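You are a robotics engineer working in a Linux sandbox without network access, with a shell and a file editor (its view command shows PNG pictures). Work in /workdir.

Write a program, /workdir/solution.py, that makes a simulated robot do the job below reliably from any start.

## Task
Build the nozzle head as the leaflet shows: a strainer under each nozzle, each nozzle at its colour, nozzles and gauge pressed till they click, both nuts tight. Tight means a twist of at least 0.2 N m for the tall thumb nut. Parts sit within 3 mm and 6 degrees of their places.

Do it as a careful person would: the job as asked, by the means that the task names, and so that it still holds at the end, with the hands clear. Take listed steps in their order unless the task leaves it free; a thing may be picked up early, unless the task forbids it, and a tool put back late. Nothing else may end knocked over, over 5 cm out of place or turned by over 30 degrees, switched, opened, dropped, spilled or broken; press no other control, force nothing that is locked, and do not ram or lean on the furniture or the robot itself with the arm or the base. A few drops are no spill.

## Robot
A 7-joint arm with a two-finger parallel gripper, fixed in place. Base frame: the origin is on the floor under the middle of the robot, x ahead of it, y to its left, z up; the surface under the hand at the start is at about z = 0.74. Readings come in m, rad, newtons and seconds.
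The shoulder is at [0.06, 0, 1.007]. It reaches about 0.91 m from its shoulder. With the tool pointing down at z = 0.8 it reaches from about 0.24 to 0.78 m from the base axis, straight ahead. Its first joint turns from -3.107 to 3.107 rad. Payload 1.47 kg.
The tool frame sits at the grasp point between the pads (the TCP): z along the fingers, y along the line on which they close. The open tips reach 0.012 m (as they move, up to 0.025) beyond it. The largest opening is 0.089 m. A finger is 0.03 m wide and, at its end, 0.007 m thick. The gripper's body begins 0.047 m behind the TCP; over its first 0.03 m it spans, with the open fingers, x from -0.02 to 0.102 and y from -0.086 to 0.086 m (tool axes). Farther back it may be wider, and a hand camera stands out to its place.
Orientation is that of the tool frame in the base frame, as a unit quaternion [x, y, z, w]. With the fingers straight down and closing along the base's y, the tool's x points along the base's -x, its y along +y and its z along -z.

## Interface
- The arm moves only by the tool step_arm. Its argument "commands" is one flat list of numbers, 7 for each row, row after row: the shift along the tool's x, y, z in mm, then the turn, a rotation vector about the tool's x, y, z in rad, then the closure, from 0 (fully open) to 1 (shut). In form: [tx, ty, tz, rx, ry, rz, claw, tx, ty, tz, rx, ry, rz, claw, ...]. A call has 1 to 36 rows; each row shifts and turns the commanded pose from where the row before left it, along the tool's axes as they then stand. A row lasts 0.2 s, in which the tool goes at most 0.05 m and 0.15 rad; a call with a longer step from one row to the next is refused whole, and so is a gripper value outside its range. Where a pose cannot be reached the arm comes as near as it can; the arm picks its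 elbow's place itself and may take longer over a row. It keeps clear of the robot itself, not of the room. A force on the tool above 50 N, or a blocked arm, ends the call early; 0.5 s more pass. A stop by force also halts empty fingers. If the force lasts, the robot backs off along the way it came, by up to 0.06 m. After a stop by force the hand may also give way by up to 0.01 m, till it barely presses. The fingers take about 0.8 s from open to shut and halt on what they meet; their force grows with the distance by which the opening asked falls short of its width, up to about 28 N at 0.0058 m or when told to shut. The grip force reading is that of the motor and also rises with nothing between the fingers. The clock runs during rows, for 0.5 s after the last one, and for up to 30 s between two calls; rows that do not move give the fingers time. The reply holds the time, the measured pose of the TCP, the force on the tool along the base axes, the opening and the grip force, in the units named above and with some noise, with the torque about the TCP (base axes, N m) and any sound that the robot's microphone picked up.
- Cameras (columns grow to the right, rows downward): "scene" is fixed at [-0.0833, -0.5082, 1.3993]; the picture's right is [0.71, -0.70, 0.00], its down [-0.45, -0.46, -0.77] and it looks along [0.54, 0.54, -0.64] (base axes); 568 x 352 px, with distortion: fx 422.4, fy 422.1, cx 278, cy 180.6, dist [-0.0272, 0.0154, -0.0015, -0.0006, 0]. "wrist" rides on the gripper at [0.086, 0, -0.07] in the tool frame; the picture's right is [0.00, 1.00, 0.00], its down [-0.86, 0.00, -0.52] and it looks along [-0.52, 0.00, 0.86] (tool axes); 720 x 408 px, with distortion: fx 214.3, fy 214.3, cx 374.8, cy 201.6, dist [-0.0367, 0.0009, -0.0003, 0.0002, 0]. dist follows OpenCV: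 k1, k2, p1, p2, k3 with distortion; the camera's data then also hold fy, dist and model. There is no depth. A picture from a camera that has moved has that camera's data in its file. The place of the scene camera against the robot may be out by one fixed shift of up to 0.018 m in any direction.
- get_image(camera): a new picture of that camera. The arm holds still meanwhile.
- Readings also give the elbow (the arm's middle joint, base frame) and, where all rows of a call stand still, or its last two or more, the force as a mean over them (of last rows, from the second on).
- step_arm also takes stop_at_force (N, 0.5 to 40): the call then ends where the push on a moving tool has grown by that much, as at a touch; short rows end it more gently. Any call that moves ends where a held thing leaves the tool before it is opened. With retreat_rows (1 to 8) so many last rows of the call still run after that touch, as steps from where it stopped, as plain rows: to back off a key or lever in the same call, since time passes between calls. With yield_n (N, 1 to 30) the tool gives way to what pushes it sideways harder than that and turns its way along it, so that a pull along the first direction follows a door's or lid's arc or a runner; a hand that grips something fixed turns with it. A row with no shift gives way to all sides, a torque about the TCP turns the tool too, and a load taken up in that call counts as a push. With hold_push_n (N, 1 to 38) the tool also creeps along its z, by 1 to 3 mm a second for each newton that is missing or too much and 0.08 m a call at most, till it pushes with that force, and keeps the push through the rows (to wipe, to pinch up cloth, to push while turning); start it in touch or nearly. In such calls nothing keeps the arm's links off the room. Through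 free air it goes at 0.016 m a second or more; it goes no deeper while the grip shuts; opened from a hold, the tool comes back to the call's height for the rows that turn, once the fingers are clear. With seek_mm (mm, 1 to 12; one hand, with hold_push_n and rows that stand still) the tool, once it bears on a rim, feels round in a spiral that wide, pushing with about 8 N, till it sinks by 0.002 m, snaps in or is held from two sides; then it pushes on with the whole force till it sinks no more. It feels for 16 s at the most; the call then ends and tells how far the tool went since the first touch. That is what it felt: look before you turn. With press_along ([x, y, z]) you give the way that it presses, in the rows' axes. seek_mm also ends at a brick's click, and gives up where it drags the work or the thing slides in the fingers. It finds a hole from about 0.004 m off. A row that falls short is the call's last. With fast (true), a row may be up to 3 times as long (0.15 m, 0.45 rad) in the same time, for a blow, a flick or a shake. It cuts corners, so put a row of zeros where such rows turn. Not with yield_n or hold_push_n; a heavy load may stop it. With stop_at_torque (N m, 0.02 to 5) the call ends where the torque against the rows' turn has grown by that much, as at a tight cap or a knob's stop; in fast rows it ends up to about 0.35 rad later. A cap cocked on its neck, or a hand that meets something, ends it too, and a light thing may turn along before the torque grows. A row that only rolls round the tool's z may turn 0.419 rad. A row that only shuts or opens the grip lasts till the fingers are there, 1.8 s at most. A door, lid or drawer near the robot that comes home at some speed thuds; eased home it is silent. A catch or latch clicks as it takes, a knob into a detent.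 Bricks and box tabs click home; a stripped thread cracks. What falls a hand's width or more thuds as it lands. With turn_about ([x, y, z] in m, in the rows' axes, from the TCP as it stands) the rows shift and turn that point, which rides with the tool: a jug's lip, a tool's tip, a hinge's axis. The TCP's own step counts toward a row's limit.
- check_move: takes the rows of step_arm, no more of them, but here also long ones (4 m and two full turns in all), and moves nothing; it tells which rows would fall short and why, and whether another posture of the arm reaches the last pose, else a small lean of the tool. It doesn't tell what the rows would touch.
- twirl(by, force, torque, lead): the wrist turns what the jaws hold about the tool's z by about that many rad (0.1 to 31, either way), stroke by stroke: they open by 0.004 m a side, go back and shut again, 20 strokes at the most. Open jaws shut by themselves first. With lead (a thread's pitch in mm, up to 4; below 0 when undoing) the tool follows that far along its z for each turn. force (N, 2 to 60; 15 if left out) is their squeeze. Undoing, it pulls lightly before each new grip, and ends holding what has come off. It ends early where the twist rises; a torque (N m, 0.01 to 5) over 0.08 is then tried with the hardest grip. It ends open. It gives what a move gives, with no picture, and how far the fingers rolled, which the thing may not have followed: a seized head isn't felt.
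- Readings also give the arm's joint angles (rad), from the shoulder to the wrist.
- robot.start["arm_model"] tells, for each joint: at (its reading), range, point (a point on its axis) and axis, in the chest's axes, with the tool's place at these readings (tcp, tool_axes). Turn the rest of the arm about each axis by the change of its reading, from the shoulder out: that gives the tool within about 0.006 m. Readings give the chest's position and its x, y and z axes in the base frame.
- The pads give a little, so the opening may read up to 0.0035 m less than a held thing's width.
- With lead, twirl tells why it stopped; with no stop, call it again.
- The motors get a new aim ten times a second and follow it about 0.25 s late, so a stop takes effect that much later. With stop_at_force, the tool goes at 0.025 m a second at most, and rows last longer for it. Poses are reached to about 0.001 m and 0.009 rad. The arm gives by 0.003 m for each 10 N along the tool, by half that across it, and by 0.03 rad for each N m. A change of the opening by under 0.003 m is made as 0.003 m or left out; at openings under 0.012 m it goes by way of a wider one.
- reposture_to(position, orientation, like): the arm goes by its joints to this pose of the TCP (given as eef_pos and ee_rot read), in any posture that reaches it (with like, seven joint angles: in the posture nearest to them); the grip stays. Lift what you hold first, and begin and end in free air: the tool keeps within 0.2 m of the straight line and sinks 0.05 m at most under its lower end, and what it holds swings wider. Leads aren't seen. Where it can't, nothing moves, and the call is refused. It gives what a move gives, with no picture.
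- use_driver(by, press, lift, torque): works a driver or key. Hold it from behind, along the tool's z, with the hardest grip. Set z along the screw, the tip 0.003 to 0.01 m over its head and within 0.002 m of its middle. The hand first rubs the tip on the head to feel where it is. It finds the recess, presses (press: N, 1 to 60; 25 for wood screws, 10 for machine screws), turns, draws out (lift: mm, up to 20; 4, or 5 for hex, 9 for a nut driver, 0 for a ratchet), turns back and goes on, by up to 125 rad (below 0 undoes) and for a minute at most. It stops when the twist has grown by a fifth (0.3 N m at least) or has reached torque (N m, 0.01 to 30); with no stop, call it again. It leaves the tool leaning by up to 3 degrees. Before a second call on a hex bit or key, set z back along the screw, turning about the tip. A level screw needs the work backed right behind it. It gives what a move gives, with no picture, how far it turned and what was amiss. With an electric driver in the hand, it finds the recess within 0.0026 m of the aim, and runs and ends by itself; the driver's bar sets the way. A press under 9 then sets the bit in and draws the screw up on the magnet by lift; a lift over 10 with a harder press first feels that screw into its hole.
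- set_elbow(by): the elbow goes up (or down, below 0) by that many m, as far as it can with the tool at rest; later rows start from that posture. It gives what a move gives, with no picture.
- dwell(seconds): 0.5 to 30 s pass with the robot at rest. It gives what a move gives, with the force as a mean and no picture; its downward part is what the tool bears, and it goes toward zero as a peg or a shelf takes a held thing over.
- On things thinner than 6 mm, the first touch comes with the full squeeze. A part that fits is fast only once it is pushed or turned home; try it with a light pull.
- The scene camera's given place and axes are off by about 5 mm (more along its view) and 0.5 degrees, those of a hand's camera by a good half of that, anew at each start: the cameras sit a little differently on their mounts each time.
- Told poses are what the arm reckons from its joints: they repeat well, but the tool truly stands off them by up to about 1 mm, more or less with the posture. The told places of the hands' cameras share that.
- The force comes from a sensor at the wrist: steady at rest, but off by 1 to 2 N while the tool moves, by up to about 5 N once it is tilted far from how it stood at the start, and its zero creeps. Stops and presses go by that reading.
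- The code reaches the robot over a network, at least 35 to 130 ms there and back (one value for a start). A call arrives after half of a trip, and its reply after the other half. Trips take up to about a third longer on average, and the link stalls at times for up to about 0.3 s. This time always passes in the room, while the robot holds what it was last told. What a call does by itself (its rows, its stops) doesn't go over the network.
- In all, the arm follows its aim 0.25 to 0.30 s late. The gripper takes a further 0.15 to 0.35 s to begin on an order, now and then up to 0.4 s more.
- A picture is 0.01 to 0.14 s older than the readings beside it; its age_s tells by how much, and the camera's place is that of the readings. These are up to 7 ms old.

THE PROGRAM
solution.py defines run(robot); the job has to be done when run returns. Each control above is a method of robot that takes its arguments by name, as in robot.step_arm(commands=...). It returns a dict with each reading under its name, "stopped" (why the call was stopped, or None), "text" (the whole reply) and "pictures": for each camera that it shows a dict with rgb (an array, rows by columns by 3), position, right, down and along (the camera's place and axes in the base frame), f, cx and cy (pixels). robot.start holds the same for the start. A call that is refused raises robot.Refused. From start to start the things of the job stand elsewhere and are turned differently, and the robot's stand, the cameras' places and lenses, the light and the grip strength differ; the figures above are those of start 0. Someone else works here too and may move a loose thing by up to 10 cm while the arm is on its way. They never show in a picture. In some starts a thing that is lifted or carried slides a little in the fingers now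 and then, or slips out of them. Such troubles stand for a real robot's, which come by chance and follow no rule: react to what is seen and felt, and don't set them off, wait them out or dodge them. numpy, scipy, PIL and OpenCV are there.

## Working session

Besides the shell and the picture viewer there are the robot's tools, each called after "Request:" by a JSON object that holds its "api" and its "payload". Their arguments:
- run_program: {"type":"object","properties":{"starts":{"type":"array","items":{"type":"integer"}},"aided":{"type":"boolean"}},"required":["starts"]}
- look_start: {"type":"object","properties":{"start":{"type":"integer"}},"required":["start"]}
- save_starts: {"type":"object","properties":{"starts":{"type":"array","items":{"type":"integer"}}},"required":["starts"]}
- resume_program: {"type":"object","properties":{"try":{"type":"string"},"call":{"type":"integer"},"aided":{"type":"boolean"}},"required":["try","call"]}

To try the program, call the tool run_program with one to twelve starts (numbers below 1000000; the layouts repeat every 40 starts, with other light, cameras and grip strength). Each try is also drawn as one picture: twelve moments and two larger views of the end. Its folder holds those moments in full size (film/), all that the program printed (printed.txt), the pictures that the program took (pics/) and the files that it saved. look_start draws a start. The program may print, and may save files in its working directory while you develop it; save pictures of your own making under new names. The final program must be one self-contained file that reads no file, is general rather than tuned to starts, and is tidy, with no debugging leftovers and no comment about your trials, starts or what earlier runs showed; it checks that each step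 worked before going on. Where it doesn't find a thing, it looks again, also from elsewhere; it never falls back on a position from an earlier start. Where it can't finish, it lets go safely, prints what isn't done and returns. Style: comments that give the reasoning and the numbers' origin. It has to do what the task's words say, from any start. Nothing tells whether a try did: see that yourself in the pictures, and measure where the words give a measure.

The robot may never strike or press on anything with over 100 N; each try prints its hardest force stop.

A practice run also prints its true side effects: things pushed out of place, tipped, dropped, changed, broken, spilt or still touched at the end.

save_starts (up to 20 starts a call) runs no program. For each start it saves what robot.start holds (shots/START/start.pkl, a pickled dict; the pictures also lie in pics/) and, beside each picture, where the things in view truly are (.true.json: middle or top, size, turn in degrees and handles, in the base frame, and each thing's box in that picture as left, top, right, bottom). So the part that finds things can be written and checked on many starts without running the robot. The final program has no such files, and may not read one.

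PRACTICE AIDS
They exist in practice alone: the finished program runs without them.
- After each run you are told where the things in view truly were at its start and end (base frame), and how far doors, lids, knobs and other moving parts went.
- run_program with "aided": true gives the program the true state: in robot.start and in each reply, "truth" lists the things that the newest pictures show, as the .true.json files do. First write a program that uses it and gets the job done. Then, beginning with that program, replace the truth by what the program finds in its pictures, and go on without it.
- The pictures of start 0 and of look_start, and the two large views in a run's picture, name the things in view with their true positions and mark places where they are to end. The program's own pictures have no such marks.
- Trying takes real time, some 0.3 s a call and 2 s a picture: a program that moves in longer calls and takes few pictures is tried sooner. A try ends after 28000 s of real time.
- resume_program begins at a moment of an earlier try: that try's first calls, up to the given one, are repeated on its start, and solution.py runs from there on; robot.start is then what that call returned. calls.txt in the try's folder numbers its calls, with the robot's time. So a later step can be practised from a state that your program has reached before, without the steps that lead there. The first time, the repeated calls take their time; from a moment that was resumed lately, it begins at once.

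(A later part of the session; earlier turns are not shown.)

```bash
cd /workdir && cat src/e_world.py
```

```text
# ----------------------------------------------------------------------------------------------
# What stands where, and how the arm can work among it
# ----------------------------------------------------------------------------------------------

HOVER = 50.0    # the hand comes straight down, and leaves straight up, by this much
SPINS = turn(Z, deg(np.arange(0, 360, 15)))
# Beyond these leans the camera, or the box opposite it, comes down to the table.
LEANS = deg(np.array([-58, -50, -42, -35, -28, -20, -10, 0, 10, 20, 26, 32]))
HEADROOM = Shape(box(ANY, (-110, 166), (-30, 30), (0, 100)))  # the bar with the gauge's top, and a little more


class World:
    CLUTTER = 20.0          # the two blocks and the plate's rest are 12 to 22 mm high
    FLOORS = (0, 16, 44)    # a part that falls may stay on the table, on one of those, or on the bar
    ELBOW_ROOM = 490.0      # this near the shoulder there is open space above the table's height

    def __init__(self):
        self.column = Thing("robot", Shape(rod(ANY, 70, -200, 330)), pose=np.eye(4))
        self.bar = Thing("bar", BAR, [BAR_MARKS], shift(-BAR.middle * X) @ PORT_SLIPS, sure=0.3)
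        self.leaflet = Thing("leaflet", LEAFLET, [LEAFLET_MARKS], [LEAFLET_LEAN], sure=0.35)
        self.easel = Thing("leaflet's prop", LEAFLET_BULK)
        self.strainers = [new_strainer() for _ in PORTS]
        self.nozzles = [new_nozzle(name) for name in NOZZLE_COLOURS]
        self.nuts = [new_nut() for _ in STUDS]
        self.plate, self.gauge = new_plate(), new_gauge()
        self.parts = [*self.strainers, *self.nozzles, self.plate, *self.nuts, self.gauge]  # in the leaflet's order
        self.decoys = []  # taken for parts, but out of the hand's reach
        self.spots = Chart.spots(*np.indices(Chart.SIZE[::-1]))
        self.bare = self.table = self.worktop = np.ones(Chart.SIZE[::-1], bool)
        self.to_clutter = self.to_wall = self.to_edge = np.full(Chart.SIZE[::-1], 999, np.float32)

    def things(self, *but):
        """All known things but those; with the bar, what is fitted to it is left out too."""
        return [thing for thing in (self.column, self.bar, self.leaflet, self.easel, *self.parts, *self.decoys)
                if thing.pose is not None and thing not in but and not (thing.fitted and self.bar in but)]

    def loose(self, *but):
        return [part for part in self.parts if part.pose is not None and not part.fitted and part not in but]

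    def assign_seats(self, labels):
        """The labels are the colours of the ports, in the order of PORTS."""
        nozzle_ports = [PORTS[labels.index(name)] for name in NOZZLE_COLOURS]
        for part, x in zip(self.parts, (*PORTS, *nozzle_ports, 0.0, *STUDS, SOCKET)):
            part.seat = shift([x, 0, part.seat_z])

    def move(self, thing, pose):
        """The fitted parts go with the bar and belong to its look. One that was offered may hide
        whatever lies behind its way down."""
        thing.pose, look = pose, BAR
        for part in self.parts:
            if part.fitted:
                part.pose, look = self.bar.pose @ part.seat, look.joined(part.shape, place(part.seat))
        self.bar.standing = [look]
        for part in self.loose():
            if part.offered:
                way = box(ANY, *zip(part.shape.low - 3 * (X + Y), part.shape.high + [3, 3, part.entry]), sharp=False)
                self.bar.standing.append(look.joined(Shape(way), place(part.seat)))

    def twins(self, part):
        """The parts of its kind that are yet to be fitted."""
        return [twin for twin in self.parts if twin.name == part.name and not twin.fitted]

    def to_bar(self, thing):
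        """How far a thing's middle is from the bar, seen from above."""
        return BAR.distance(carry(inverse(self.bar.pose), place(thing.spot)[None]))[0]

    def footprints(self, things, margin):
        """The cells that lie under the things or within the margin of them."""
        cells = np.zeros(self.table.shape, np.uint8)
        for thing in things:
            outline = cv2.convexHull(Chart.cells(carry(thing.pose, thing.shape.frame)).round().astype(np.int32))
            cv2.fillConvexPoly(cells, outline, 1)
        return self.depth(cells == 0) <= margin

    @staticmethod
    def depth(cells):
        """How far each cell lies inside a region."""
        return np.minimum(cv2.distanceTransform(cells.astype(np.uint8), cv2.DIST_L2, 5), 999) * Chart.CELL

    @staticmethod
    def hull(cells):
        outline = cv2.convexHull(cv2.findNonZero(cells.astype(np.uint8)))
        return cv2.fillConvexPoly(np.zeros(cells.shape, np.uint8), outline, 1) > 0

    def map_table(self, chart):
        """The table is the hull of the large bare patches. A wall may rise from any edge of it
        but the one toward the robot. The worktop is what is left of it without things wider than
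        90 mm: the bar and the blocks are narrower, cartons and tubs are not."""
        self.bare = chart.layer(TABLE, 0) > 0.35
        _, patch, stats, _ = cv2.connectedComponentsWithStats((self.depth(self.bare) > 10).astype(np.uint8))
        large = (stats[patch, cv2.CC_STAT_AREA] * Chart.CELL ** 2 > 150 ** 2) & (patch > 0)
        if not large.any():
            raise Trouble("no table is in view")
        self.table = self.depth(~self.hull(large)) <= 10
        self.to_edge = self.depth(self.table)
        self.worktop = (self.to_edge > 10) & (self.depth(self.depth(~self.bare) < 45) > 45)
        room = self.hull(self.table | (length(self.spots) < self.ELBOW_ROOM))
        self.to_wall = self.depth(room) - self.depth(~room)

    def map_clutter(self):
        """Whatever is neither bare table nor a part is kept clear of, too."""
        self.bare = self.bare | self.footprints(self.loose(), 12)
        self.to_clutter = self.depth(self.bare)

    def floors(self, thing):
        """The heights on which a thing that was sighted at its pose may truly rest."""
        if thing not in self.parts:
            return self.FLOORS[:1]
        return self.FLOORS[:3 if self.to_bar(thing) < 30 else 2 if self.clutter_near(thing.middle) < 30 else 1]

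    def clutter_near(self, points):
        return sample(self.to_clutter, Chart.cells(np.reshape(points, (1, -1, 3))))[0]

    def brink(self, points):
        """The price of having a part over these points: one that falls may roll for 200 mm."""
        return np.maximum(200 - sample(self.to_edge, Chart.cells(points[None]))[0], 0) / 40

    def distance(self, points, *but):
        """How far each point is from the nearest known thing, up to 150 mm."""
        flat = points.reshape(-1, 3)
        gaps = np.full(len(flat), 150.0)
        for thing in self.things(*but):
            local = carry(inverse(thing.pose), flat)
            near = np.maximum(thing.shape.low - local, local - thing.shape.high).max(1) < np.minimum(gaps, 100)
            if near.any():
                gaps[near] = np.minimum(gaps[near], thing.shape.distance(local[near]))
        return gaps.reshape(points.shape[:-1])

    def risk(self, centres, radii, room, *but):
        """The price of each row of spheres: it grows as they come nearer than `room` to a thing
        or to clutter, or pass beyond the table, and is endless where they would touch a thing."""
        gap = (self.distance(centres, *but) - radii).min(1)
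        cells = Chart.cells(centres)
        clutter = np.hypot(sample(self.to_clutter, cells), np.maximum(centres[..., 2] - self.CLUTTER, 0))
        overhang = radii - sample(self.to_wall, cells)
        price = (3 * np.maximum(1 - gap / room, 0) + 3 * np.maximum(1 - (clutter - radii).min(1) / (room / 3), 0)
                 + np.maximum(overhang.max(1), 0) / 4)
        return np.where((gap > 0.5) & ((centres[..., 2] - radii).min(1) > 0.5), price, np.inf)

    def sightings(self, thing, chart, count=1, floor=0):
        """Where the chart's pictures may show so many things of a kind, as scores and poses, best
        first. Places that other things take up are left out."""
        if floor:
            allowed = self.footprints([self.bar], 10) if floor > self.CLUTTER else self.worktop & (self.to_clutter < 10)
            allowed &= ~self.footprints([self.easel, *self.loose(thing), *self.decoys], 3)
        else:
            allowed = (self.worktop if thing in self.parts else self.table) & ~self.footprints(self.things(thing), 3)
        allowed &= length(self.spots) < 880  # the arm reaches no farther
        yaws = [0.0] if thing.is_round else deg(np.arange(0, 360, 4))
        seeds = []
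        for marks in thing.marks:
            for seed in chart.peaks(marks, floor, allowed, 4 + 3 * count, min(thing.shape.radius, 30), yaws):
                if all(length(place(seed) - place(other)) > 6 for other in seeds):
                    seeds.append(seed)
        finds = []
        for score, pose in sorted((recognise(thing, seed, chart.views) for seed in seeds), key=lambda find: -find[0]):
            middle = carry(pose, thing.shape.middle[None])
            apart = all(length(middle - carry(other, thing.shape.middle[None])) > 18 for _, other in finds)
            if score > 0.5 * thing.sure and apart and self.is_vacant(thing, pose):
                finds.append((score, pose))
        return finds

    def is_vacant(self, thing, pose):
        """Whether no other thing is known to be there."""
        return self.distance(carry(pose, thing.shape.middle[None]), thing, self.easel)[0] > 4

    def take_stock(self, chart):
        """Places all loose parts anew. The most distinct go first, so that their places are ruled
        out for the others."""
        for part in self.loose():
            part.pose = None
        for kind in ([self.plate], *([nozzle] for nozzle in self.nozzles), self.nuts, [self.gauge], self.strainers):
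            kind = [part for part in kind if not part.fitted]
            for part, (_, pose) in zip(kind, self.sightings(kind[0], chart, len(kind)) if kind else []):
                part.pose = pose

    def refresh(self, part, views):
        """Brings a part's surroundings up to date from close pictures of it, since its neighbours
        may have been moved, too."""
        for other in self.loose(part):
            near = other.shape.distance(carry(inverse(other.pose), part.middle[None]))[0] < 80
            if near and all(view.sees(carry(other.pose, other.shape.frame)).mean() > 0.9 for view in views):
                score, pose = recognise(other, other.spot, views)
                if score < 0.7 * other.sure or not self.is_vacant(other, pose):
                    score, pose = next(iter(self.sightings(other, Chart(views))), (0.0, None))
                other.pose = pose if score >= 0.7 * other.sure else None
        seen = np.all([Chart.warp(view, view.clear, 0) > 0.99 for view in views], 0)
        bare = np.any([Chart.warp(view, view.colours[TABLE], 0) > 0.35 for view in views], 0)
        self.bare = np.where(seen & (length(self.spots - part.middle) < 100), bare, self.bare)
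        self.map_clutter()

    def free_spots(self, part, count):
        """Level frames on bare table where the arm works with ease, those near the part first."""
        spots = self.spots[::8, ::8].reshape(-1, 3)
        spots = spots[(np.abs(length(spots) - 450) < 130) & self.table[::8, ::8].ravel()]
        room = np.minimum(self.clutter_near(spots), self.distance(spots + 10 * Z, part))
        cost = length(spots - place(part.pose)) / 100 + np.maximum(part.shape.radius + 65 - room, 0) / 10
        cost, chosen = cost + self.brink(spots), []
        for _ in range(count):
            chosen.append(spots[cost.argmin()])
            cost[length(spots - chosen[-1]) < 50] = np.inf
        return shift(np.array(chosen))


def best_grip(part, slant, rests):
    """Where the pads best take a part when they come at it with that slant and must stay off the
    ground in each of the given poses. Gives the tool's pose in the part's frame, and the length
    of the line that they hold."""
    tip = tip_reach(part.width)
    side, height = grid(np.arange(-16.0, 17), np.arange(-9.5, part.shape.high[2] + 10))
    grips = shift(np.stack([side, 0 * side, height], 1)) @ hand_down(0, slant) @ shift(-tip * Z)

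    def on_pad(points, inset):
        x, _, z = np.moveaxis(carry(inverse(grips), points), -1, 0)
        return (np.abs(x) <= 15 - inset) & (z <= tip - inset)

    line = np.outer(np.arange(*part.shank, 0.5), Z)
    held = 0.5 * on_pad(line, 1.5).sum(1)
    for _, centre, (radius, _, half), is_round, _ in part.shape.solids:
        if is_round and radius > part.width / 2 + 1:  # a flange must stay out from between the pads
            chord = np.sqrt(radius ** 2 - part.width ** 2 / 4)
            flange = np.stack(grid(np.linspace(-chord, chord, 9), [0], centre[2] + np.array([-half, half])), 1)
            held[on_pad(flange, -2.2).any(1)] = 0
    corners = carry(grips, np.array([(-15, 0, tip), (15, 0, tip)]))
    spare = np.min([carry(rest, corners)[..., 2].min(1) for rest in rests], 0)
    held[spare < 1.4] = 0
    off_centre = np.abs(carry(inverse(grips), line.mean(0)[None])[:, 0, 0])
    best = np.argmax(np.minimum(held, 20) + 0.05 * spare - 0.1 * off_centre - 99 * (held == 0))
    return grips[best], held[best]


@dataclass
class Plan:
    grip: np.ndarray    # the tool in the part's frame
    pick: np.ndarray    # the tool where it takes the part
    opening: float      # of the fingers on their way there
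    width: float        # of the part between the pads
    slack: float = 4.0  # how much less the opening may read then; the pads alone give by 3.5 mm
    goal: np.ndarray = None  # the part where it is let go


class Planner:
    """Chooses the arm's poses and ways by their price: risk first, then ease."""

    def __init__(self, arm, world):
        self.arm, self.world, self.kinematics = arm, world, arm.kinematics
        self.load = np.zeros((0, 4))  # spheres around what the hand holds, in the tool frame
        self.unrest = 0.0  # raised after a failure, so that the next try is not the same one again
        self.dice = np.random.default_rng(0)

    def spheres(self, gap):
        return np.vstack([hand_spheres(gap), self.load])

    def body(self, joints, spheres):
        """The hand's and the forearm's spheres in each posture. The large ones are only roughly
        known, so they get 5 mm more."""
        tool, points, _ = self.kinematics.forward(joints)
        forearm = points[:, 3:4] + np.array([0.6, 0.8, 1.0])[:, None] * (points[:, 5:6] - points[:, 3:4])
        radii = np.r_[spheres[:, 3], 55, 55, 55]
        return np.concatenate([carry(tool, spheres[:, :3]), forearm], 1), radii + 5 * (radii > 14)

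    def prices(self, poses, spheres, *but, rise=0.0, room=12.0):
        """The price of standing in each pose and, with rise, of going up from it; and the postures."""
        joints, sound = self.kinematics.solve(poses)
        if rise:
            above, also = self.kinematics.solve(shift(rise * Z) @ poses)
            sound &= also & (np.abs(above - joints).max(1) < 0.6)
        price = np.full(len(poses), np.inf)
        if sound.any():
            centres, radii = self.body(joints[sound], spheres)
            price[sound] = np.max([self.world.risk(centres + up * Z, radii, room, *but)
                                   for up in np.linspace(0, rise, 3 if rise else 1)], 0)
        return price + self.strain(joints), joints

    @staticmethod
    def strain(joints):
        """A stretched or swung elbow and a sharply turned wrist leave little room for corrections."""
        return 2 * np.maximum(0.8 - joints[:, 3], 0) + 5 * np.abs(joints[:, 2]) + 0.2 * np.abs(joints[:, 4])

    def effort(self, joints):
        return 0.15 * np.abs(joints - self.arm.joints).max(-1) + self.unrest * self.dice.random(len(joints))

    def passing_risk(self, joints, room):
        """The risk of postures that the hand only passes through or looks from. Those keep out of
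        the space above the bar, too, where a part may have been left askew."""
        centres, radii = self.body(joints, self.spheres(self.arm.gap))
        risk, bar = self.world.risk(centres, radii, room), self.world.bar
        if bar.pose is None:
            return risk
        gaps = HEADROOM.distance(carry(inverse(bar.pose), centres).reshape(-1, 3)).reshape(len(joints), -1)
        return risk + np.maximum(radii - gaps, 0).max(1) / 10

    def route(self, target):
        """Postures and poses on the way to the target: straight there if that is clear, else
        over points raised above either end or drawn in toward the robot."""
        ends = np.array([self.arm.pose, target])
        tucked = [shift([*(min(1, 400 / length(place(end)[:2])) * place(end)[:2]), 230])
                  @ hand_down(heading(end[:3, 1]) - np.pi / 2) for end in ends]
        poses = np.concatenate([ends, shift(50 * Z) @ ends, shift(110 * Z) @ ends, tucked])
        joints, sound = self.kinematics.solve(poses)
        if not sound[1]:
            raise Trouble("a pose is out of reach")
        joints[0], sound[0] = self.arm.joints, True
        poses, joints = poses[sound], joints[sound]

        def risks(postures):
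            # A collision is given a finite price, so that the arm can always leave where it is.
            return np.minimum(self.passing_risk(postures, 25.0), 500)

        own, legs = risks(joints), np.zeros((len(joints),) * 2)
        for a, b in itertools.combinations(range(len(joints)), 2):
            span = np.abs(joints[a] - joints[b])
            worst = risks(np.linspace(joints[a], joints[b], 4 + int(40 * span[:6].max() + 6 * span[6]))).max()
            added = worst - own[[k for k in (a, b) if k < 2]].max(initial=0)
            legs[a, b] = 1 + span.max() + 3 * max(added, 0)
            if (a, b) == (0, 1) and added < 0.2:
                return [(joints[1], target)]
        price, before = shortest_path(legs, directed=False, indices=0, return_predecessors=True)
        if price[1] > 300:
            raise Trouble("no clear way leads there")
        stops = [1]
        while before[stops[0]] != 0:
            stops.insert(0, before[stops[0]])
        return [(joints[k], poses[k]) for k in stops]

    def outlook(self, thing, eyes):
        """A pose from which the camera sees the thing from near by, unhindered, and from another
        side than the given eyes did; None if there is none."""
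        target, away = thing.middle, 80 + 0.25 * thing.shape.radius
        azimuth, lean, back = grid(deg(np.arange(0, 360, 20)), deg(np.array([-45, -30, -15, 0, 15])), [0, 50])
        aside = [15, 70 if len(self.load) else 0, away]  # off the tool's axis, to see past what it holds
        poses = shift(target) @ hand_down(azimuth, lean) @ shift(-np.outer(back, Z) - aside)
        joints, sound = self.kinematics.solve(poses)
        price = np.where(sound, self.passing_risk(joints, 30.0) + self.strain(joints), np.inf)
        sights = carry(poses, CAMERA[None])[:, 0] - target
        lines = target + np.linspace(0.15, 1, 12)[:, None] * sights[:, None]
        price += 3 * (self.world.distance(lines, thing).min(1) < 8)
        sights /= length(sights)[:, None]
        price += self.effort(joints) + back / 50 + 4 * np.abs(np.arccos(sights[:, 2]) - deg(33))
        for eye in eyes:
            apart = np.arccos(np.clip(sights @ (eye - target) / length(eye - target), -1, 1))
            price += 5 * np.maximum(deg(50) - apart, 0)
        return poses[price.argmin()] if np.isfinite(price.min()) else None

    @staticmethod
    def stances(part):
        """The poses that a resting part may be taken to have: its tilt in the plane of the hand's
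        lean, a stack of poses, and the angle by which the fingers would come askew."""
        if not part.is_round:
            return [(0.0, part.pose @ SPINS[::12], 0.0)]
        tilt = np.arccos(np.clip(part.pose[2, 2], -1, 1))
        if is_upright(part.pose):
            return [(np.pi * np.round(tilt / np.pi), part.pose @ SPINS, 0.0)]
        # The closing fingers turn a lying part square to them, if it is longer than wide.
        stances, ends = [], [0, np.pi] if part.reversible else [0]
        for skew in deg(np.array([0, 12, 24, 36] if np.ptp(part.shank) > part.width else [0])):
            poses = nudge(part.middle, 0, 0, np.add.outer(ends, [-skew, skew]).ravel()) @ part.pose
            stances += [(tilt, poses, skew), (-tilt, poses @ HALF_TURN, skew)]
        return stances

    def picks(self, part, tilts, ground, slant_limit=np.pi):
        """The ways to take the part as it rests and then hold it at one of the tilts, with the
        ground so far above its lowest point: price, tilt and a plan without a goal, cheapest first."""
        under = part.level - part.block if part.is_stowed else 0.0  # how far its lowest point is off the ground
        offers = []
        for before, poses, skew in self.stances(part):
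            ways, opening = [], part.width + 14 + 30 * np.tan(skew)
            for lean, tilt in itertools.product(LEANS, tilts):
                slant, lean_after = wrap(lean + before), wrap(lean + before - tilt)
                if abs(slant) <= slant_limit + 1e-3 and LEANS[0] - 0.01 < lean_after < LEANS[-1] + 0.01:
                    grounds = resting(part.shape, before, under), resting(part.shape, tilt, -ground)
                    grip, held = best_grip(part, slant, grounds)
                    if held >= 4:
                        ways.append((tilt, grip, abs(lean) + abs(lean_after) + 12 / held + 6 * skew))
            if ways:
                picks = np.array([poses @ grip for _, grip, _ in ways])
                prices, joints = self.prices(picks.reshape(-1, 4, 4), hand_spheres(opening), part, rise=HOVER)
                prices = (prices + self.effort(joints)).reshape(len(ways), -1)
                offers += [(price.min() + more, tilt, Plan(grip, pick[price.argmin()], opening, part.width))
                           for (tilt, grip, more), pick, price in zip(ways, picks, prices)]
        return sorted(offers, key=lambda offer: offer[0])

    def seating(self, part, grip):
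        """The price of the best way round to hold a part on its seat, and its pose then."""
        goals = self.world.bar.pose @ part.seat @ (SPINS if part.is_round else SPINS[::12])
        price, joints = self.prices(goals @ grip, hand_spheres(part.width + 10), part, rise=part.entry + HOVER)
        price += self.effort(joints) / 2
        return price.min(), goals[price.argmin()]

    def lifting(self, clear):
        """The move that takes a part, just lifted clear by so much, up to the hovering height. Near
        the table's edge it leads inward as well, as far as there is room."""
        bearing, reach = grid(deg(np.arange(0, 360, 20)), [0, 40, 80])
        moves = reach[:, None] * turn(Z, bearing)[:, :3, 0] + (HOVER - clear) * Z
        price = np.max([self.prices(shift(share * moves) @ self.arm.aim, self.spheres(self.arm.gap))[0]
                        for share in (0.15, 0.3, 0.5, 0.75, 1.0)], 0)
        return moves[np.argmin(2 * price + self.world.brink(place(self.arm.aim) + moves) + reach / 100)]

    def twirling(self, nut):
        """The pose in which the pads take a nut's head, wherever it is on the thread, and stay above
        the nozzles as they turn. The wrist is wound back, as a first stroke may roll it on by 4.7 rad."""
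        poses = nut.pose @ SPINS @ hand_down(0) @ shift(-(20 + tip_reach(nut.width)) * Z)
        price, joints = self.prices(poses, hand_spheres(nut.width + 14), nut, rise=HOVER)
        return poses[np.argmin(price + 3 * np.abs(joints[:, 6] + 2.4))]

    def parking(self, part, plan, rest):
        """The price of the best free place to set a part down in that pose of rest, and its pose there."""
        spots, tilt = self.world.free_spots(part, 6), np.arccos(np.clip(rest[2, 2], -1, 1))
        goals = (spots[:, None] @ SPINS[::2]).reshape(-1, 4, 4) @ rest
        price, joints = self.prices(goals @ plan.grip, hand_spheres(plan.width + 20), part, rise=HOVER, room=25.0)
        price += self.effort(joints) / 2 + np.repeat(0.15 * np.arange(len(spots)), len(SPINS[::2]))
        price += 4 * tilt if tilt < deg(40) else 7 + 10 * max(tilt - deg(97), 0)
        # A part that still lies is best stood up next if its top points away from the robot.
        price += np.maximum(-(goals[:, :3, 2] * place(goals)).sum(1) / length(place(goals)), 0)
        return price.min(), goals[price.argmin()]

    def pressing(self, part):
        """The pose in which the shut fingertips rest on the middle of a fitted part's top."""
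        slants = LEANS[np.abs(LEANS) < deg(30)]
        tips = shift(part.shape.high[2] * Z) @ hand_down(0, slants)
        tips = tips @ shift(np.outer(15 * np.sign(slants), X) - tip_reach(0) * Z)  # their lower corner
        poses = (part.pose @ SPINS[:, None] @ tips).reshape(-1, 4, 4)
        price, joints = self.prices(poses, hand_spheres(0), part, rise=HOVER)
        price += self.effort(joints) + np.tile(4 * np.abs(slants), len(SPINS))
        return poses[price.argmin()]

    @staticmethod
    def cheapest(offers, finish):
        """Of the picks, the one that is cheapest together with its finish: the price and the plan."""
        best = np.inf, None
        for price, tilt, plan in offers:
            if price < best[0]:
                more, plan.goal = finish(plan, tilt)
                best = min(best, (price + more, plan), key=lambda offer: offer[0])
        return best

    def plan_fitting(self, part):
        """The cheapest way to carry a part straight to its seat."""
        offers = self.picks(part, [0.0], part.floor - 1.5, part.slant)
        return self.cheapest(offers, lambda plan, _: self.seating(part, plan.grip))

    def plan_staging(self, part):
        """The cheapest way to stand a part up within easy reach or, failing that, to lay it there."""
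        offers = self.picks(part, part.parking_tilts, 0.0)
        return self.cheapest(offers, lambda plan, tilt: self.parking(part, plan, resting(part.shape, tilt)))

    def plan_pinch(self, part):
        """The cheapest way to take a part anyhow and put it down in the open just as it lies. One
        that has rolled up against a wall can only be taken by its ends, with the pads' corners."""
        lean, side, lift = grid(LEANS[2:], np.arange(-16.0, 17, 2), [1.5, 4, 7])
        height, offers = part.level + lift + 15 * np.abs(np.sin(lean)), []
        for frame in part.spot @ SPINS[::1 if part.is_round and is_upright(part.pose) else 6]:
            left, right = part.extent(np.outer([1, -1], frame[:3, 1]))
            width, tips = left + right, np.stack([side, 0 * side + (left - right) / 2, height], 1)
            picks = frame @ shift(tips) @ hand_down(0, lean)
            x, _, z = carry(inverse(picks), part.middle[None])[:, 0].T
            missed = np.maximum(np.maximum(np.abs(x) - 15, z) + 3, 0)  # the pads should cover its middle, or nearly
            picks, more = (picks @ shift(-tip_reach(width) * Z))[missed < 6], (missed + np.abs(lean))[missed < 6]
            if width + 12 < FULL_GAP:
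                price, joints = self.prices(picks, hand_spheres(width + 12), part, rise=HOVER, room=6.0)
                price += self.effort(joints) + more
                pick = picks[price.argmin()]
                # A part that lies askew is turned by the pads, and is then narrower.
                offers.append((price.min(), None, Plan(inverse(part.pose) @ pick, pick, width + 12, width, 0.4 * width)))
        rest = shift(-part.level * Z) @ inverse(part.spot) @ part.pose
        return self.cheapest(offers, lambda plan, _: self.parking(part, plan, rest))

    def plan_shove(self, part):
        """How the shut fingers best push a part a good way into the open: the pose in which they
        come down beside it and their move from there, or None. They may brush other loose parts."""
        world, hand, stroke = self.world, hand_spheres(0), 25 + 0.6 * part.shape.radius
        bearing, facing, lean, back = grid(deg(np.arange(0, 360, 15 if part.is_round else 90)),
                                           deg(np.arange(0, 360, 90)), deg(np.array([-20, 0, 20])), [12, 22, 32])
        bearing += heading(part.spot[:3, 0])
        ways = turn(Z, bearing)[:, :3, 0]
        tips = place(part.spot) - part.extent(-ways)[:, None] * ways
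        tips[:, 2] = part.level + 3 + 15 * np.abs(np.sin(lean))
        poses = shift(tips) @ hand_down(bearing + facing, lean) @ shift(-tip_reach(0) * Z)
        starts = shift(-back[:, None] * ways) @ poses
        price, joints = self.prices(starts, hand, rise=HOVER, room=8.0)
        price += self.effort(joints) + 2 * np.abs(lean) + back / 30 + np.abs(np.cos(facing))
        for ahead in np.linspace(0, stroke, 3):
            price += self.prices(shift(ahead * ways) @ poses, hand, *world.loose(), room=8.0)[0]
            front = part.middle + (ahead + part.extent(ways))[:, None] * ways
            room = np.minimum(world.distance(front, part), world.clutter_near(front))
            price += np.maximum(45 - room, 0) / 10
        best = price.argmin()
        return (starts[best], (back[best] + stroke) * ways[best]) if np.isfinite(price[best]) else None
```

```bash
cd /workdir && cat src/f_job.py
```

```text
# ----------------------------------------------------------------------------------------------
# The job
# ----------------------------------------------------------------------------------------------

class Job:
    TRIES = 12  # for each part; standing it up, fetching it nearer or getting it clear uses one, too

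    def __init__(self, robot):
        self.arm, self.world, self.camera = Arm(robot), World(), Camera()
        self.planner = Planner(self.arm, self.world)
        self.held, self.plan, self.taken_from = None, None, None
        self.bar_astray = False

    # --- Looking ---

    def travel(self, pose):
        for joints, stop in self.planner.route(pose):
            self.arm.swing(joints, stop)
            self.check_hold()

    def return_to(self, pose):
        """Travels to the pose unless the hand is all but there."""
        if length(carry(pose, 50 * np.eye(3)) - carry(self.arm.pose, 50 * np.eye(3))).max() > 4:
            self.travel(pose)

    def picture(self):
        spheres = self.planner.spheres(self.arm.gap)
        view = View(self.camera, self.arm.robot.get_image(camera="wrist")["pictures"]["wrist"],
                    np.c_[carry(self.arm.pose, spheres[:, :3]), spheres[:, 3]])
        self.hide_leaflet(view)
        for part in self.world.parts:
            if part.fitted:
                view.hide(carry(part.pose, part.shape.frame))
        return view

    def hide_leaflet(self, view):
        """Its drawings look just like the parts."""
        if self.world.leaflet.pose is not None:
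            view.hide(carry(self.world.leaflet.pose, LEAFLET_OUTLINE))

    def sweep(self, radius, height, side):
        """Pictures along an arc around the shoulder, wherever the hand has room. Turned to one
        side, the camera takes in a strip 800 mm wide."""
        bearings = deg(np.arange(-56, 104, 17) - 4 * side)
        poses = turn(Z, bearings) @ shift([radius, 0, height]) @ hand_down(side * np.pi / 2)
        price, joints = self.planner.prices(poses, self.planner.spheres(self.arm.gap), room=30.0)
        if abs(joints[-1, 0] - self.arm.joints[0]) < abs(joints[0, 0] - self.arm.joints[0]):
            poses, price = poses[::-1], price[::-1]
        views = []
        for pose in poses[price < 2.5]:
            self.travel(pose)
            views.append(self.picture())
        return views

    def inspect(self, thing, count, views=()):
        """Adds so many close pictures from different sides to the given ones."""
        views = list(views)
        for _ in range(count):
            pose = self.planner.outlook(thing, [place(view.pose) for view in views])
            if pose is not None:
                self.travel(pose)
                views.append(self.picture())
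        return views

    def guesses(self, thing, near):
        """Ever less likely poses of a thing: where it was last seen, around there (in the pictures
        that the caller adds to `near`), then all over the table, from one side and from the other."""
        world = self.world

        def sightings(chart, least):
            for floor in world.FLOORS if thing in world.parts else (0,):
                thing.pose = None
                finds = world.sightings(thing, chart, 2, floor)[:2 if floor else 4]
                yield from [pose for score, pose in finds if score > least * thing.sure]

        if thing.pose is not None:
            yield thing.pose
            yield from sightings(Chart(list(near)), 0.8) if near else ()
        for side, least in ((1, 0.7), (-1, 0.5)):
            thing.pose = None
            chart = Chart(self.sweep(400, 190, side) + self.sweep(600, 150, -side))
            if thing in world.parts:
                world.take_stock(chart)
            yield from sightings(chart, least)

    def find(self, thing):
        """Makes sure where a thing is and how it rests. Every guess is looked at from near by."""
        near, before = [], thing.pose
        for guess in self.guesses(thing, near):
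            self.world.move(thing, guess)
            views = self.inspect(thing, 4 if thing.is_polished else 2)  # its stem shows from few sides
            score, pose = best_of(recognise(thing, shift(floor * Z) @ thing.spot, views)
                                  for floor in self.world.floors(thing))
            if score >= thing.sure:
                self.world.move(thing, pose)
                self.world.refresh(thing, views)
                thing.fumbled &= before is not None and length(place(pose) - place(before)) < 5
                return
            near += views
        thing.pose = None
        raise Missing(f"the {thing.name} is nowhere to be seen")

    def survey(self):
        """Maps the table, reads the labels and places all parts. Says whether that is done."""
        world, views = self.world, []
        self.camera.mount = np.eye(4)
        # The leaflet stands about 500 mm or more from the shoulder and leans away, so this arc is free.
        for side in (1, -1):
            views += self.sweep(400, 190, side)
            self.camera.learn_table(views)
            chart = Chart(views)
            world.map_table(chart)
            world.easel.pose = None
            for thing in (world.leaflet, world.bar):
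                thing.pose = next((pose for _, pose in world.sightings(thing, chart)), None)
            if world.leaflet.pose is not None and world.bar.pose is not None:
                break
        else:
            raise Missing("the leaflet or the bar is nowhere to be seen")

        near = self.inspect(world.bar, 4)
        score, world.bar.pose = calibrate(world.bar.pose @ np.vstack([PORT_SLIPS, HALF_TURN @ PORT_SLIPS]), near)
        labels = read_labels(world.bar, near + views) or read_labels(world.bar, self.inspect(world.bar, 6))
        if score < world.bar.sure or labels is None:
            world.bar.pose = world.leaflet.pose = None
            raise Trouble("the bar and its labels do not show clearly")
        world.assign_seats(labels)
        world.leaflet.pose = recognise(world.leaflet, world.leaflet.pose @ inverse(LEAFLET_LEAN), views)[1]
        world.easel.pose = world.leaflet.pose
        for view in views + near:
            self.hide_leaflet(view)

        chart = Chart(views + near + self.sweep(600, 150, -1))
        world.map_table(chart)
        world.take_stock(chart)
        world.map_clutter()
        return True

    def sight_bar(self):
        """Corrects the bar's pose from where the hand is, and gives that picture. If the bar does
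        not show well in it, other sides are tried."""
        bar, views = self.world.bar, [self.picture()]
        score, pose = follow(bar, bar.pose, views[0])
        for _ in range(3):
            if score < 1.2 * bar.sure:
                views = self.inspect(bar, 1, views)
                score, pose = recognise(bar, bar.spot, views[1:])
        if score < bar.sure:
            self.bar_astray = True
            raise Trouble("the bar is no longer where it was")
        self.world.move(bar, pose)
        return views[0]

    def height_on_seat(self, part):
        """How far above its seat a part shows, in steps of 4 mm, or None if it is not there. Seen
        at a slant, a wrong height shows as a shift to the side. The first look is from where the
        hand is; other sides follow unless it shows the part fully seated."""
        heights, eyes, shown = np.arange(0, part.entry + 3, 4), [], []
        self.world.move(part, self.world.bar.pose @ part.seat)
        for _ in range(3):
            view = self.sight_bar()
            part.pose = self.world.bar.pose @ part.seat
            scores = np.array([seat_score(part, shift(height * Z) @ part.pose, view) for height in heights])
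            if scores.max() > part.sure:  # of heights that score much alike, the lowest is the likeliest
                shown.append(heights[np.argmax(np.minimum(scores, 0.6) - 0.015 * heights - (scores <= part.sure))])
            if 0 in shown:
                return 0
            eyes.append(place(view.pose))
            pose = self.planner.outlook(part, eyes)
            if pose is not None and len(eyes) < 3:
                self.travel(pose)
        return min(shown, default=None)

    def height_on_any_seat(self, part):
        """The same for a part that may have fallen into the seat of one of its kind; it keeps that."""
        last_seen = part.pose
        for twin in self.world.twins(part):
            part.seat, twin.seat = twin.seat, part.seat
            height = self.height_on_seat(part)
            if height is not None:
                return height
        part.pose = last_seen
        return None

    # --- Handling ---

    def is_gripping(self):
        return -self.plan.slack < self.arm.gap - self.plan.width < 2.5

    def check_hold(self):
        if self.held and not self.is_gripping():
            raise Trouble(f"the {self.held.name} has slipped")

    def grasp(self, part, plan):
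        """Comes down on the part after a last look at it, and shuts the fingers."""
        arm, self.plan = self.arm, plan
        arm.open_to(plan.opening)
        self.travel(shift(HOVER * Z) @ plan.pick)
        score, seen = follow(part, part.pose, self.picture())
        moved = carry(seen, part.shape.middle[None])[0] - part.middle
        if score < 0.6 * part.sure or length(moved) > 4:
            raise Trouble(f"the {part.name} is no longer where it was")
        # Edges are exact, but shading can mislead one picture's colours, so those are averaged.
        correction = shift(moved / 2) if part.is_round else seen @ inverse(part.pose)
        pick, part.pose, part.fumbled = correction @ plan.pick, correction @ part.pose, True
        blocked = arm.slide_to(shift(0.7 * HOVER * Z) @ pick, touch=6, step=5) or arm.slide_to(pick, touch=5, step=4)
        if blocked and arm.pose[2, 3] - pick[2, 3] > 2.5:
            raise Trouble(f"something is in the way to the {part.name}")
        arm.open_to(0)
        if not self.is_gripping():
            raise Trouble(f"the fingers missed the {part.name}")
        self.held, self.taken_from = part, part.pose
        self.planner.load = thing_spheres(part.shape, inverse(plan.grip))
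        part.pose, part.fumbled = None, False

    def take(self, part, plan):
        clear = 10 if part.level < 5 else 25  # of the table, or of a block's hole
        self.grasp(part, plan)
        self.arm.slide(clear * Z)
        self.check_hold()
        self.arm.slide(self.planner.lifting(clear), step=10)
        self.check_hold()

    def forget_load(self):
        """From here on the held part counts as standing where the hand has it."""
        self.held.pose = self.arm.pose @ inverse(self.plan.grip)
        self.held, self.planner.load = None, np.zeros((0, 4))

    def let_go(self, rise, spread=12):
        self.arm.open_to(self.plan.width + spread)
        self.forget_load()
        self.arm.slide(rise * Z)

    def set_down(self, goal):
        pose = goal @ self.plan.grip
        self.travel(shift(HOVER * Z) @ pose)
        if not self.arm.slide_to(shift(10 * Z) @ pose, touch=5, step=5):
            self.arm.slide_to(shift(-1.5 * Z) @ pose, touch=3, step=2)
        self.check_hold()
        self.let_go(HOVER, spread=20)

    def shove(self, part, start, move):
        arm = self.arm
        arm.open_to(0)
        self.travel(shift(HOVER * Z) @ start)
        arm.slide_to(start, touch=4, step=4)
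        if arm.pose[2, 3] - start[2, 3] > 3:
            raise Trouble(f"something is in the way beside the {part.name}")
        arm.slide(move, touch=5, step=4)
        arm.slide(HOVER * Z)
        part.pose, part.fumbled = shift(move - 15 * move / length(move)) @ part.pose, False

    def dislodge(self, part):
        """Gets a part away from whatever keeps the fingers from it, by turns with a pinch and a shove."""
        pinch = self.planner.plan_pinch(part)[1]
        shove = None if part.is_stowed else self.planner.plan_shove(part)
        part.pinched = bool(pinch) and not (shove and part.pinched)
        if part.pinched:
            self.take(part, pinch)
            self.set_down(pinch.goal)
        elif shove:
            self.shove(part, *shove)
        else:
            if part.fumbled:  # it may be something else after all, so the search goes on without it
                self.world.decoys.append(replace(part))
                part.pose = None
            part.fumbled = True
            raise Trouble(f"the {part.name} cannot be reached")

    def fetch(self, part):
        """Gets a part into the hand, held so that it can be fitted, or else brings it a step nearer
        to that: stands it up, moves it within easy reach or gets it clear. Says which it was."""
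        self.find(part)
        price, plan = self.planner.plan_fitting(part)
        detour, staging = self.planner.plan_staging(part) if price > 5 else (np.inf, None)
        if not (plan or staging) or (part.fumbled and not part.is_stowed):
            self.dislodge(part)
        elif detour + 3 < price:  # a second grasp and look are worth about that much
            self.take(part, staging)
            self.set_down(staging.goal)
        else:
            self.take(part, plan)
            return True
        return False

    def lower(self, part):
        """Brings the held part over its seat and down until it bears. Gives a function that tells
        how far above the seat the hand has it."""
        arm, world = self.arm, self.world
        relative = inverse(world.bar.pose) @ self.planner.seating(part, self.plan.grip)[1] @ self.plan.grip
        above_seat = shift((part.entry + HOVER) * Z)
        self.travel(above_seat @ world.bar.pose @ relative)
        if part in world.nozzles:
            strainer = next(strainer for strainer in world.strainers if strainer.seat[0, 3] == part.seat[0, 3])
            if self.height_on_seat(strainer) != 0:
                strainer.fitted = False
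                raise Trouble(f"the strainer for the {part.name} is not in its port")
        else:
            self.sight_bar()
        pose, part.offered = world.bar.pose @ relative, True
        self.return_to(above_seat @ pose)
        if not arm.slide_to(shift((part.entry + 10) * Z) @ pose, touch=5, step=5):
            arm.slide_to(pose, touch=3, step=2)
        self.check_hold()
        return lambda: arm.pose[2, 3] - pose[2, 3]

    def regrasp(self, part, height):
        """Takes hold again of a part that was left that high above its seat. Gives what lower gives."""
        part.pose = shift(height * Z) @ self.world.bar.pose @ part.seat
        plan = self.planner.plan_fitting(part)[1]
        if plan is None:
            raise Trouble(f"the {part.name} cannot be reached on its seat")
        plan.pick = shift(height * Z) @ plan.goal @ plan.grip
        self.grasp(part, plan)
        return lambda: self.arm.pose[2, 3] - plan.pick[2, 3] + height

    def work_in(self, part, above, free, limit):
        """While the held part bears on a rim, more than `free` mm above its seat, the hand feels
        round for the way in. A plain push comes first, since feeling round in a hole drags the bar.
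        The limit lies 4 mm or more over where it should stop, as it may have slid in the fingers."""
        for _ in range(3):
            before = above()
            for seek in ({}, {"seek_mm": 4}):
                if above() > free:
                    self.arm.push_down(7, 0.6 if seek else 2, **seek)
                    self.check_hold()
            if before - above() < 1.5:
                break
        if above() > limit:
            self.arm.push_down(14, 2)  # a part that sits askew in the fingers binds, and this rights it
        if above() > limit:
            raise Trouble(f"the {part.name} does not go onto its seat")

    def press_home(self, part, between):
        """Presses until the click is heard. That takes 15 N or more; the push is raised by steps."""
        for force in (23, 30, 36):
            between()
            self.arm.push_down(force, 3)
            if self.arm.snapped:
                return
        raise Trouble(f"the {part.name} does not click")

    def check_seated(self, part):
        if self.height_on_seat(part) != 0:
            raise Trouble(f"the {part.name} does not show on its seat")

    # --- The five kinds of step. Each begins with the part held on its seat's rim or nearer, and
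    # above() tells how far the hand has yet to go down. ---

    def mount_strainer(self, part, above):
        self.work_in(part, above, free=4, limit=8)
        self.let_go(part.entry + HOVER)
        self.check_seated(part)

    def mount_nozzle(self, part, above):
        # It stops on the port's collar, 5 mm above its seat. The fingertips bear on its flange.
        self.work_in(part, above, free=7, limit=11)
        self.press_home(part, self.check_hold)
        self.let_go(part.entry + HOVER)

    def mount_plate(self, part, above):
        # A plate that sits askew in the fingers binds on the nozzles, and drops home when let go.
        self.work_in(part, above, free=2.5, limit=15)
        self.let_go(part.entry + HOVER)
        self.check_seated(part)

    def mount_nut(self, part, above):
        self.work_in(part, above, free=10.5, limit=14)  # the thread takes 8 mm above the seat
        self.let_go(part.entry + HOVER)
        if self.height_on_seat(part) is None:
            raise Trouble("the nut does not show on its stud")
        self.tighten(part)

    def tighten(self, nut):
        arm, pose = self.arm, self.planner.twirling(nut)
        arm.open_to(nut.width + 14)
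        self.travel(shift(HOVER * Z) @ pose)
        if arm.slide_to(pose, touch=5, step=4) and arm.pose[2, 3] - pose[2, 3] > 3:
            raise Trouble("something is in the way to the nut")
        for call in range(8):
            # M8's pitch is 1.25 mm, so 20 rad take the hand 4 mm down; it is set back up each time,
            # as the nut may lag. The torque has a margin over the 0.2 N m that is asked for, a
            # smaller one if the pads seem to slip before they reach it.
            reply = arm.twirl(by=20, force=15, torque=0.3 if call < 4 else 0.25, lead=1.25)
            if "rose to the torque" in reply["text"]:
                arm.slide((nut.entry + HOVER) * Z)
                return self.check_seated(nut)
            arm.slide((pose[2, 3] - arm.pose[2, 3]) * Z, step=3)
        raise Trouble("the nut does not come tight")

    def mount_gauge(self, part, above):
        def touch_top():
            pose = self.planner.pressing(part)
            self.arm.slide(max(pose[2, 3] + HOVER - self.arm.pose[2, 3], 0) * Z)
            self.travel(shift(HOVER * Z) @ pose)
            self.arm.slide_to(shift(-2 * Z) @ pose, touch=4, step=3)

        self.work_in(part, above, free=4, limit=8)
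        self.let_go(part.entry + HOVER)
        self.check_seated(part)
        # It would slide in the pads before it clicks, so the shut fingers press it from above.
        self.arm.open_to(0)
        self.press_home(part, touch_top)
        self.arm.slide(HOVER * Z)

    def fit(self, part):
        """One try at a part. Says whether it is now fitted."""
        mount = {"strainer": self.mount_strainer, "nozzle": self.mount_nozzle, "plate": self.mount_plate,
                 "nut": self.mount_nut, "gauge": self.mount_gauge}[part.name.split()[-1]]
        if self.bar_astray:
            self.find(self.world.bar)
            self.bar_astray = False
        height = self.height_on_any_seat(part) if part.offered else None
        if height is None:
            part.offered = self.arm.snapped = False
            if not self.fetch(part):
                return False
            mount(part, self.lower(part))
        elif part in self.world.nuts and height <= 8:
            self.tighten(part)
        elif height > 0 or part not in (*self.world.strainers, self.world.plate):  # those need only lie there
            mount(part, self.regrasp(part, height))
        part.fitted = True
        self.world.move(part, None)
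        return True

    def recover(self):
        """Leaves the hand empty and raised, with whatever it still held set down on the table."""
        arm, part = self.arm, self.held
        if part and self.is_gripping():
            arm.slide((HOVER + part.entry * part.offered) * Z)
            part.pose, part.offered = self.taken_from, False
            offers = [self.planner.parking(part, self.plan, resting(part.shape, tilt)) for tilt in part.parking_tilts]
            part.pose = None
            self.set_down(min(offers, key=lambda offer: offer[0])[1])
            return
        if part:
            self.forget_load()
            part.pose, part.offered = part.spot @ part.rests[0], self.world.to_bar(part) < 40
        if arm.closure == 1 and arm.gap > 2:
            arm.open_to(arm.gap + 10)
        arm.slide(np.clip(170 - arm.pose[2, 3], 5, HOVER + 20) * Z)

    def attempt(self, step, *arguments):
        """Repeats a step until it says that it is done, with a fresh start after every trouble."""
        shaken, self.planner.unrest = False, 0.0
        for _ in range(self.TRIES):
            try:
                if shaken:
                    self.recover()
                shaken = False
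                if step(*arguments):
                    return
            except Trouble as trouble:
                print(f"Trying again: {trouble}.")
                shaken, self.planner.unrest = True, min(self.planner.unrest + 0.5, 3.0)
        raise Missing("too many tries have failed")

    def fit_next(self):
        """The parts go on in the leaflet's order; one that has come off again comes first."""
        return self.fit(next(part for part in self.world.parts if not part.fitted))

    def build(self):
        self.attempt(self.survey)
        for _ in range(2 * len(self.world.parts)):
            if not self.world.gauge.fitted:
                self.attempt(self.fit_next)

    def retire(self):
        self.recover()
        self.travel(turn(Z, heading(place(self.arm.pose))) @ shift([380, 0, 260]) @ hand_down(np.pi))


def run(robot):
    job = Job(robot)
    try:
        job.build()
    except Missing as reason:
        print(f"Giving up: {reason}.")
    try:
        job.retire()
    except Trouble as trouble:
        print(f"The hand stays where it is: {trouble}.")
    left = [part.name for part in job.world.parts if not part.fitted]
    print(f"Not fitted: {', '.join(left)}." if left else "The nozzle head is built.")
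```

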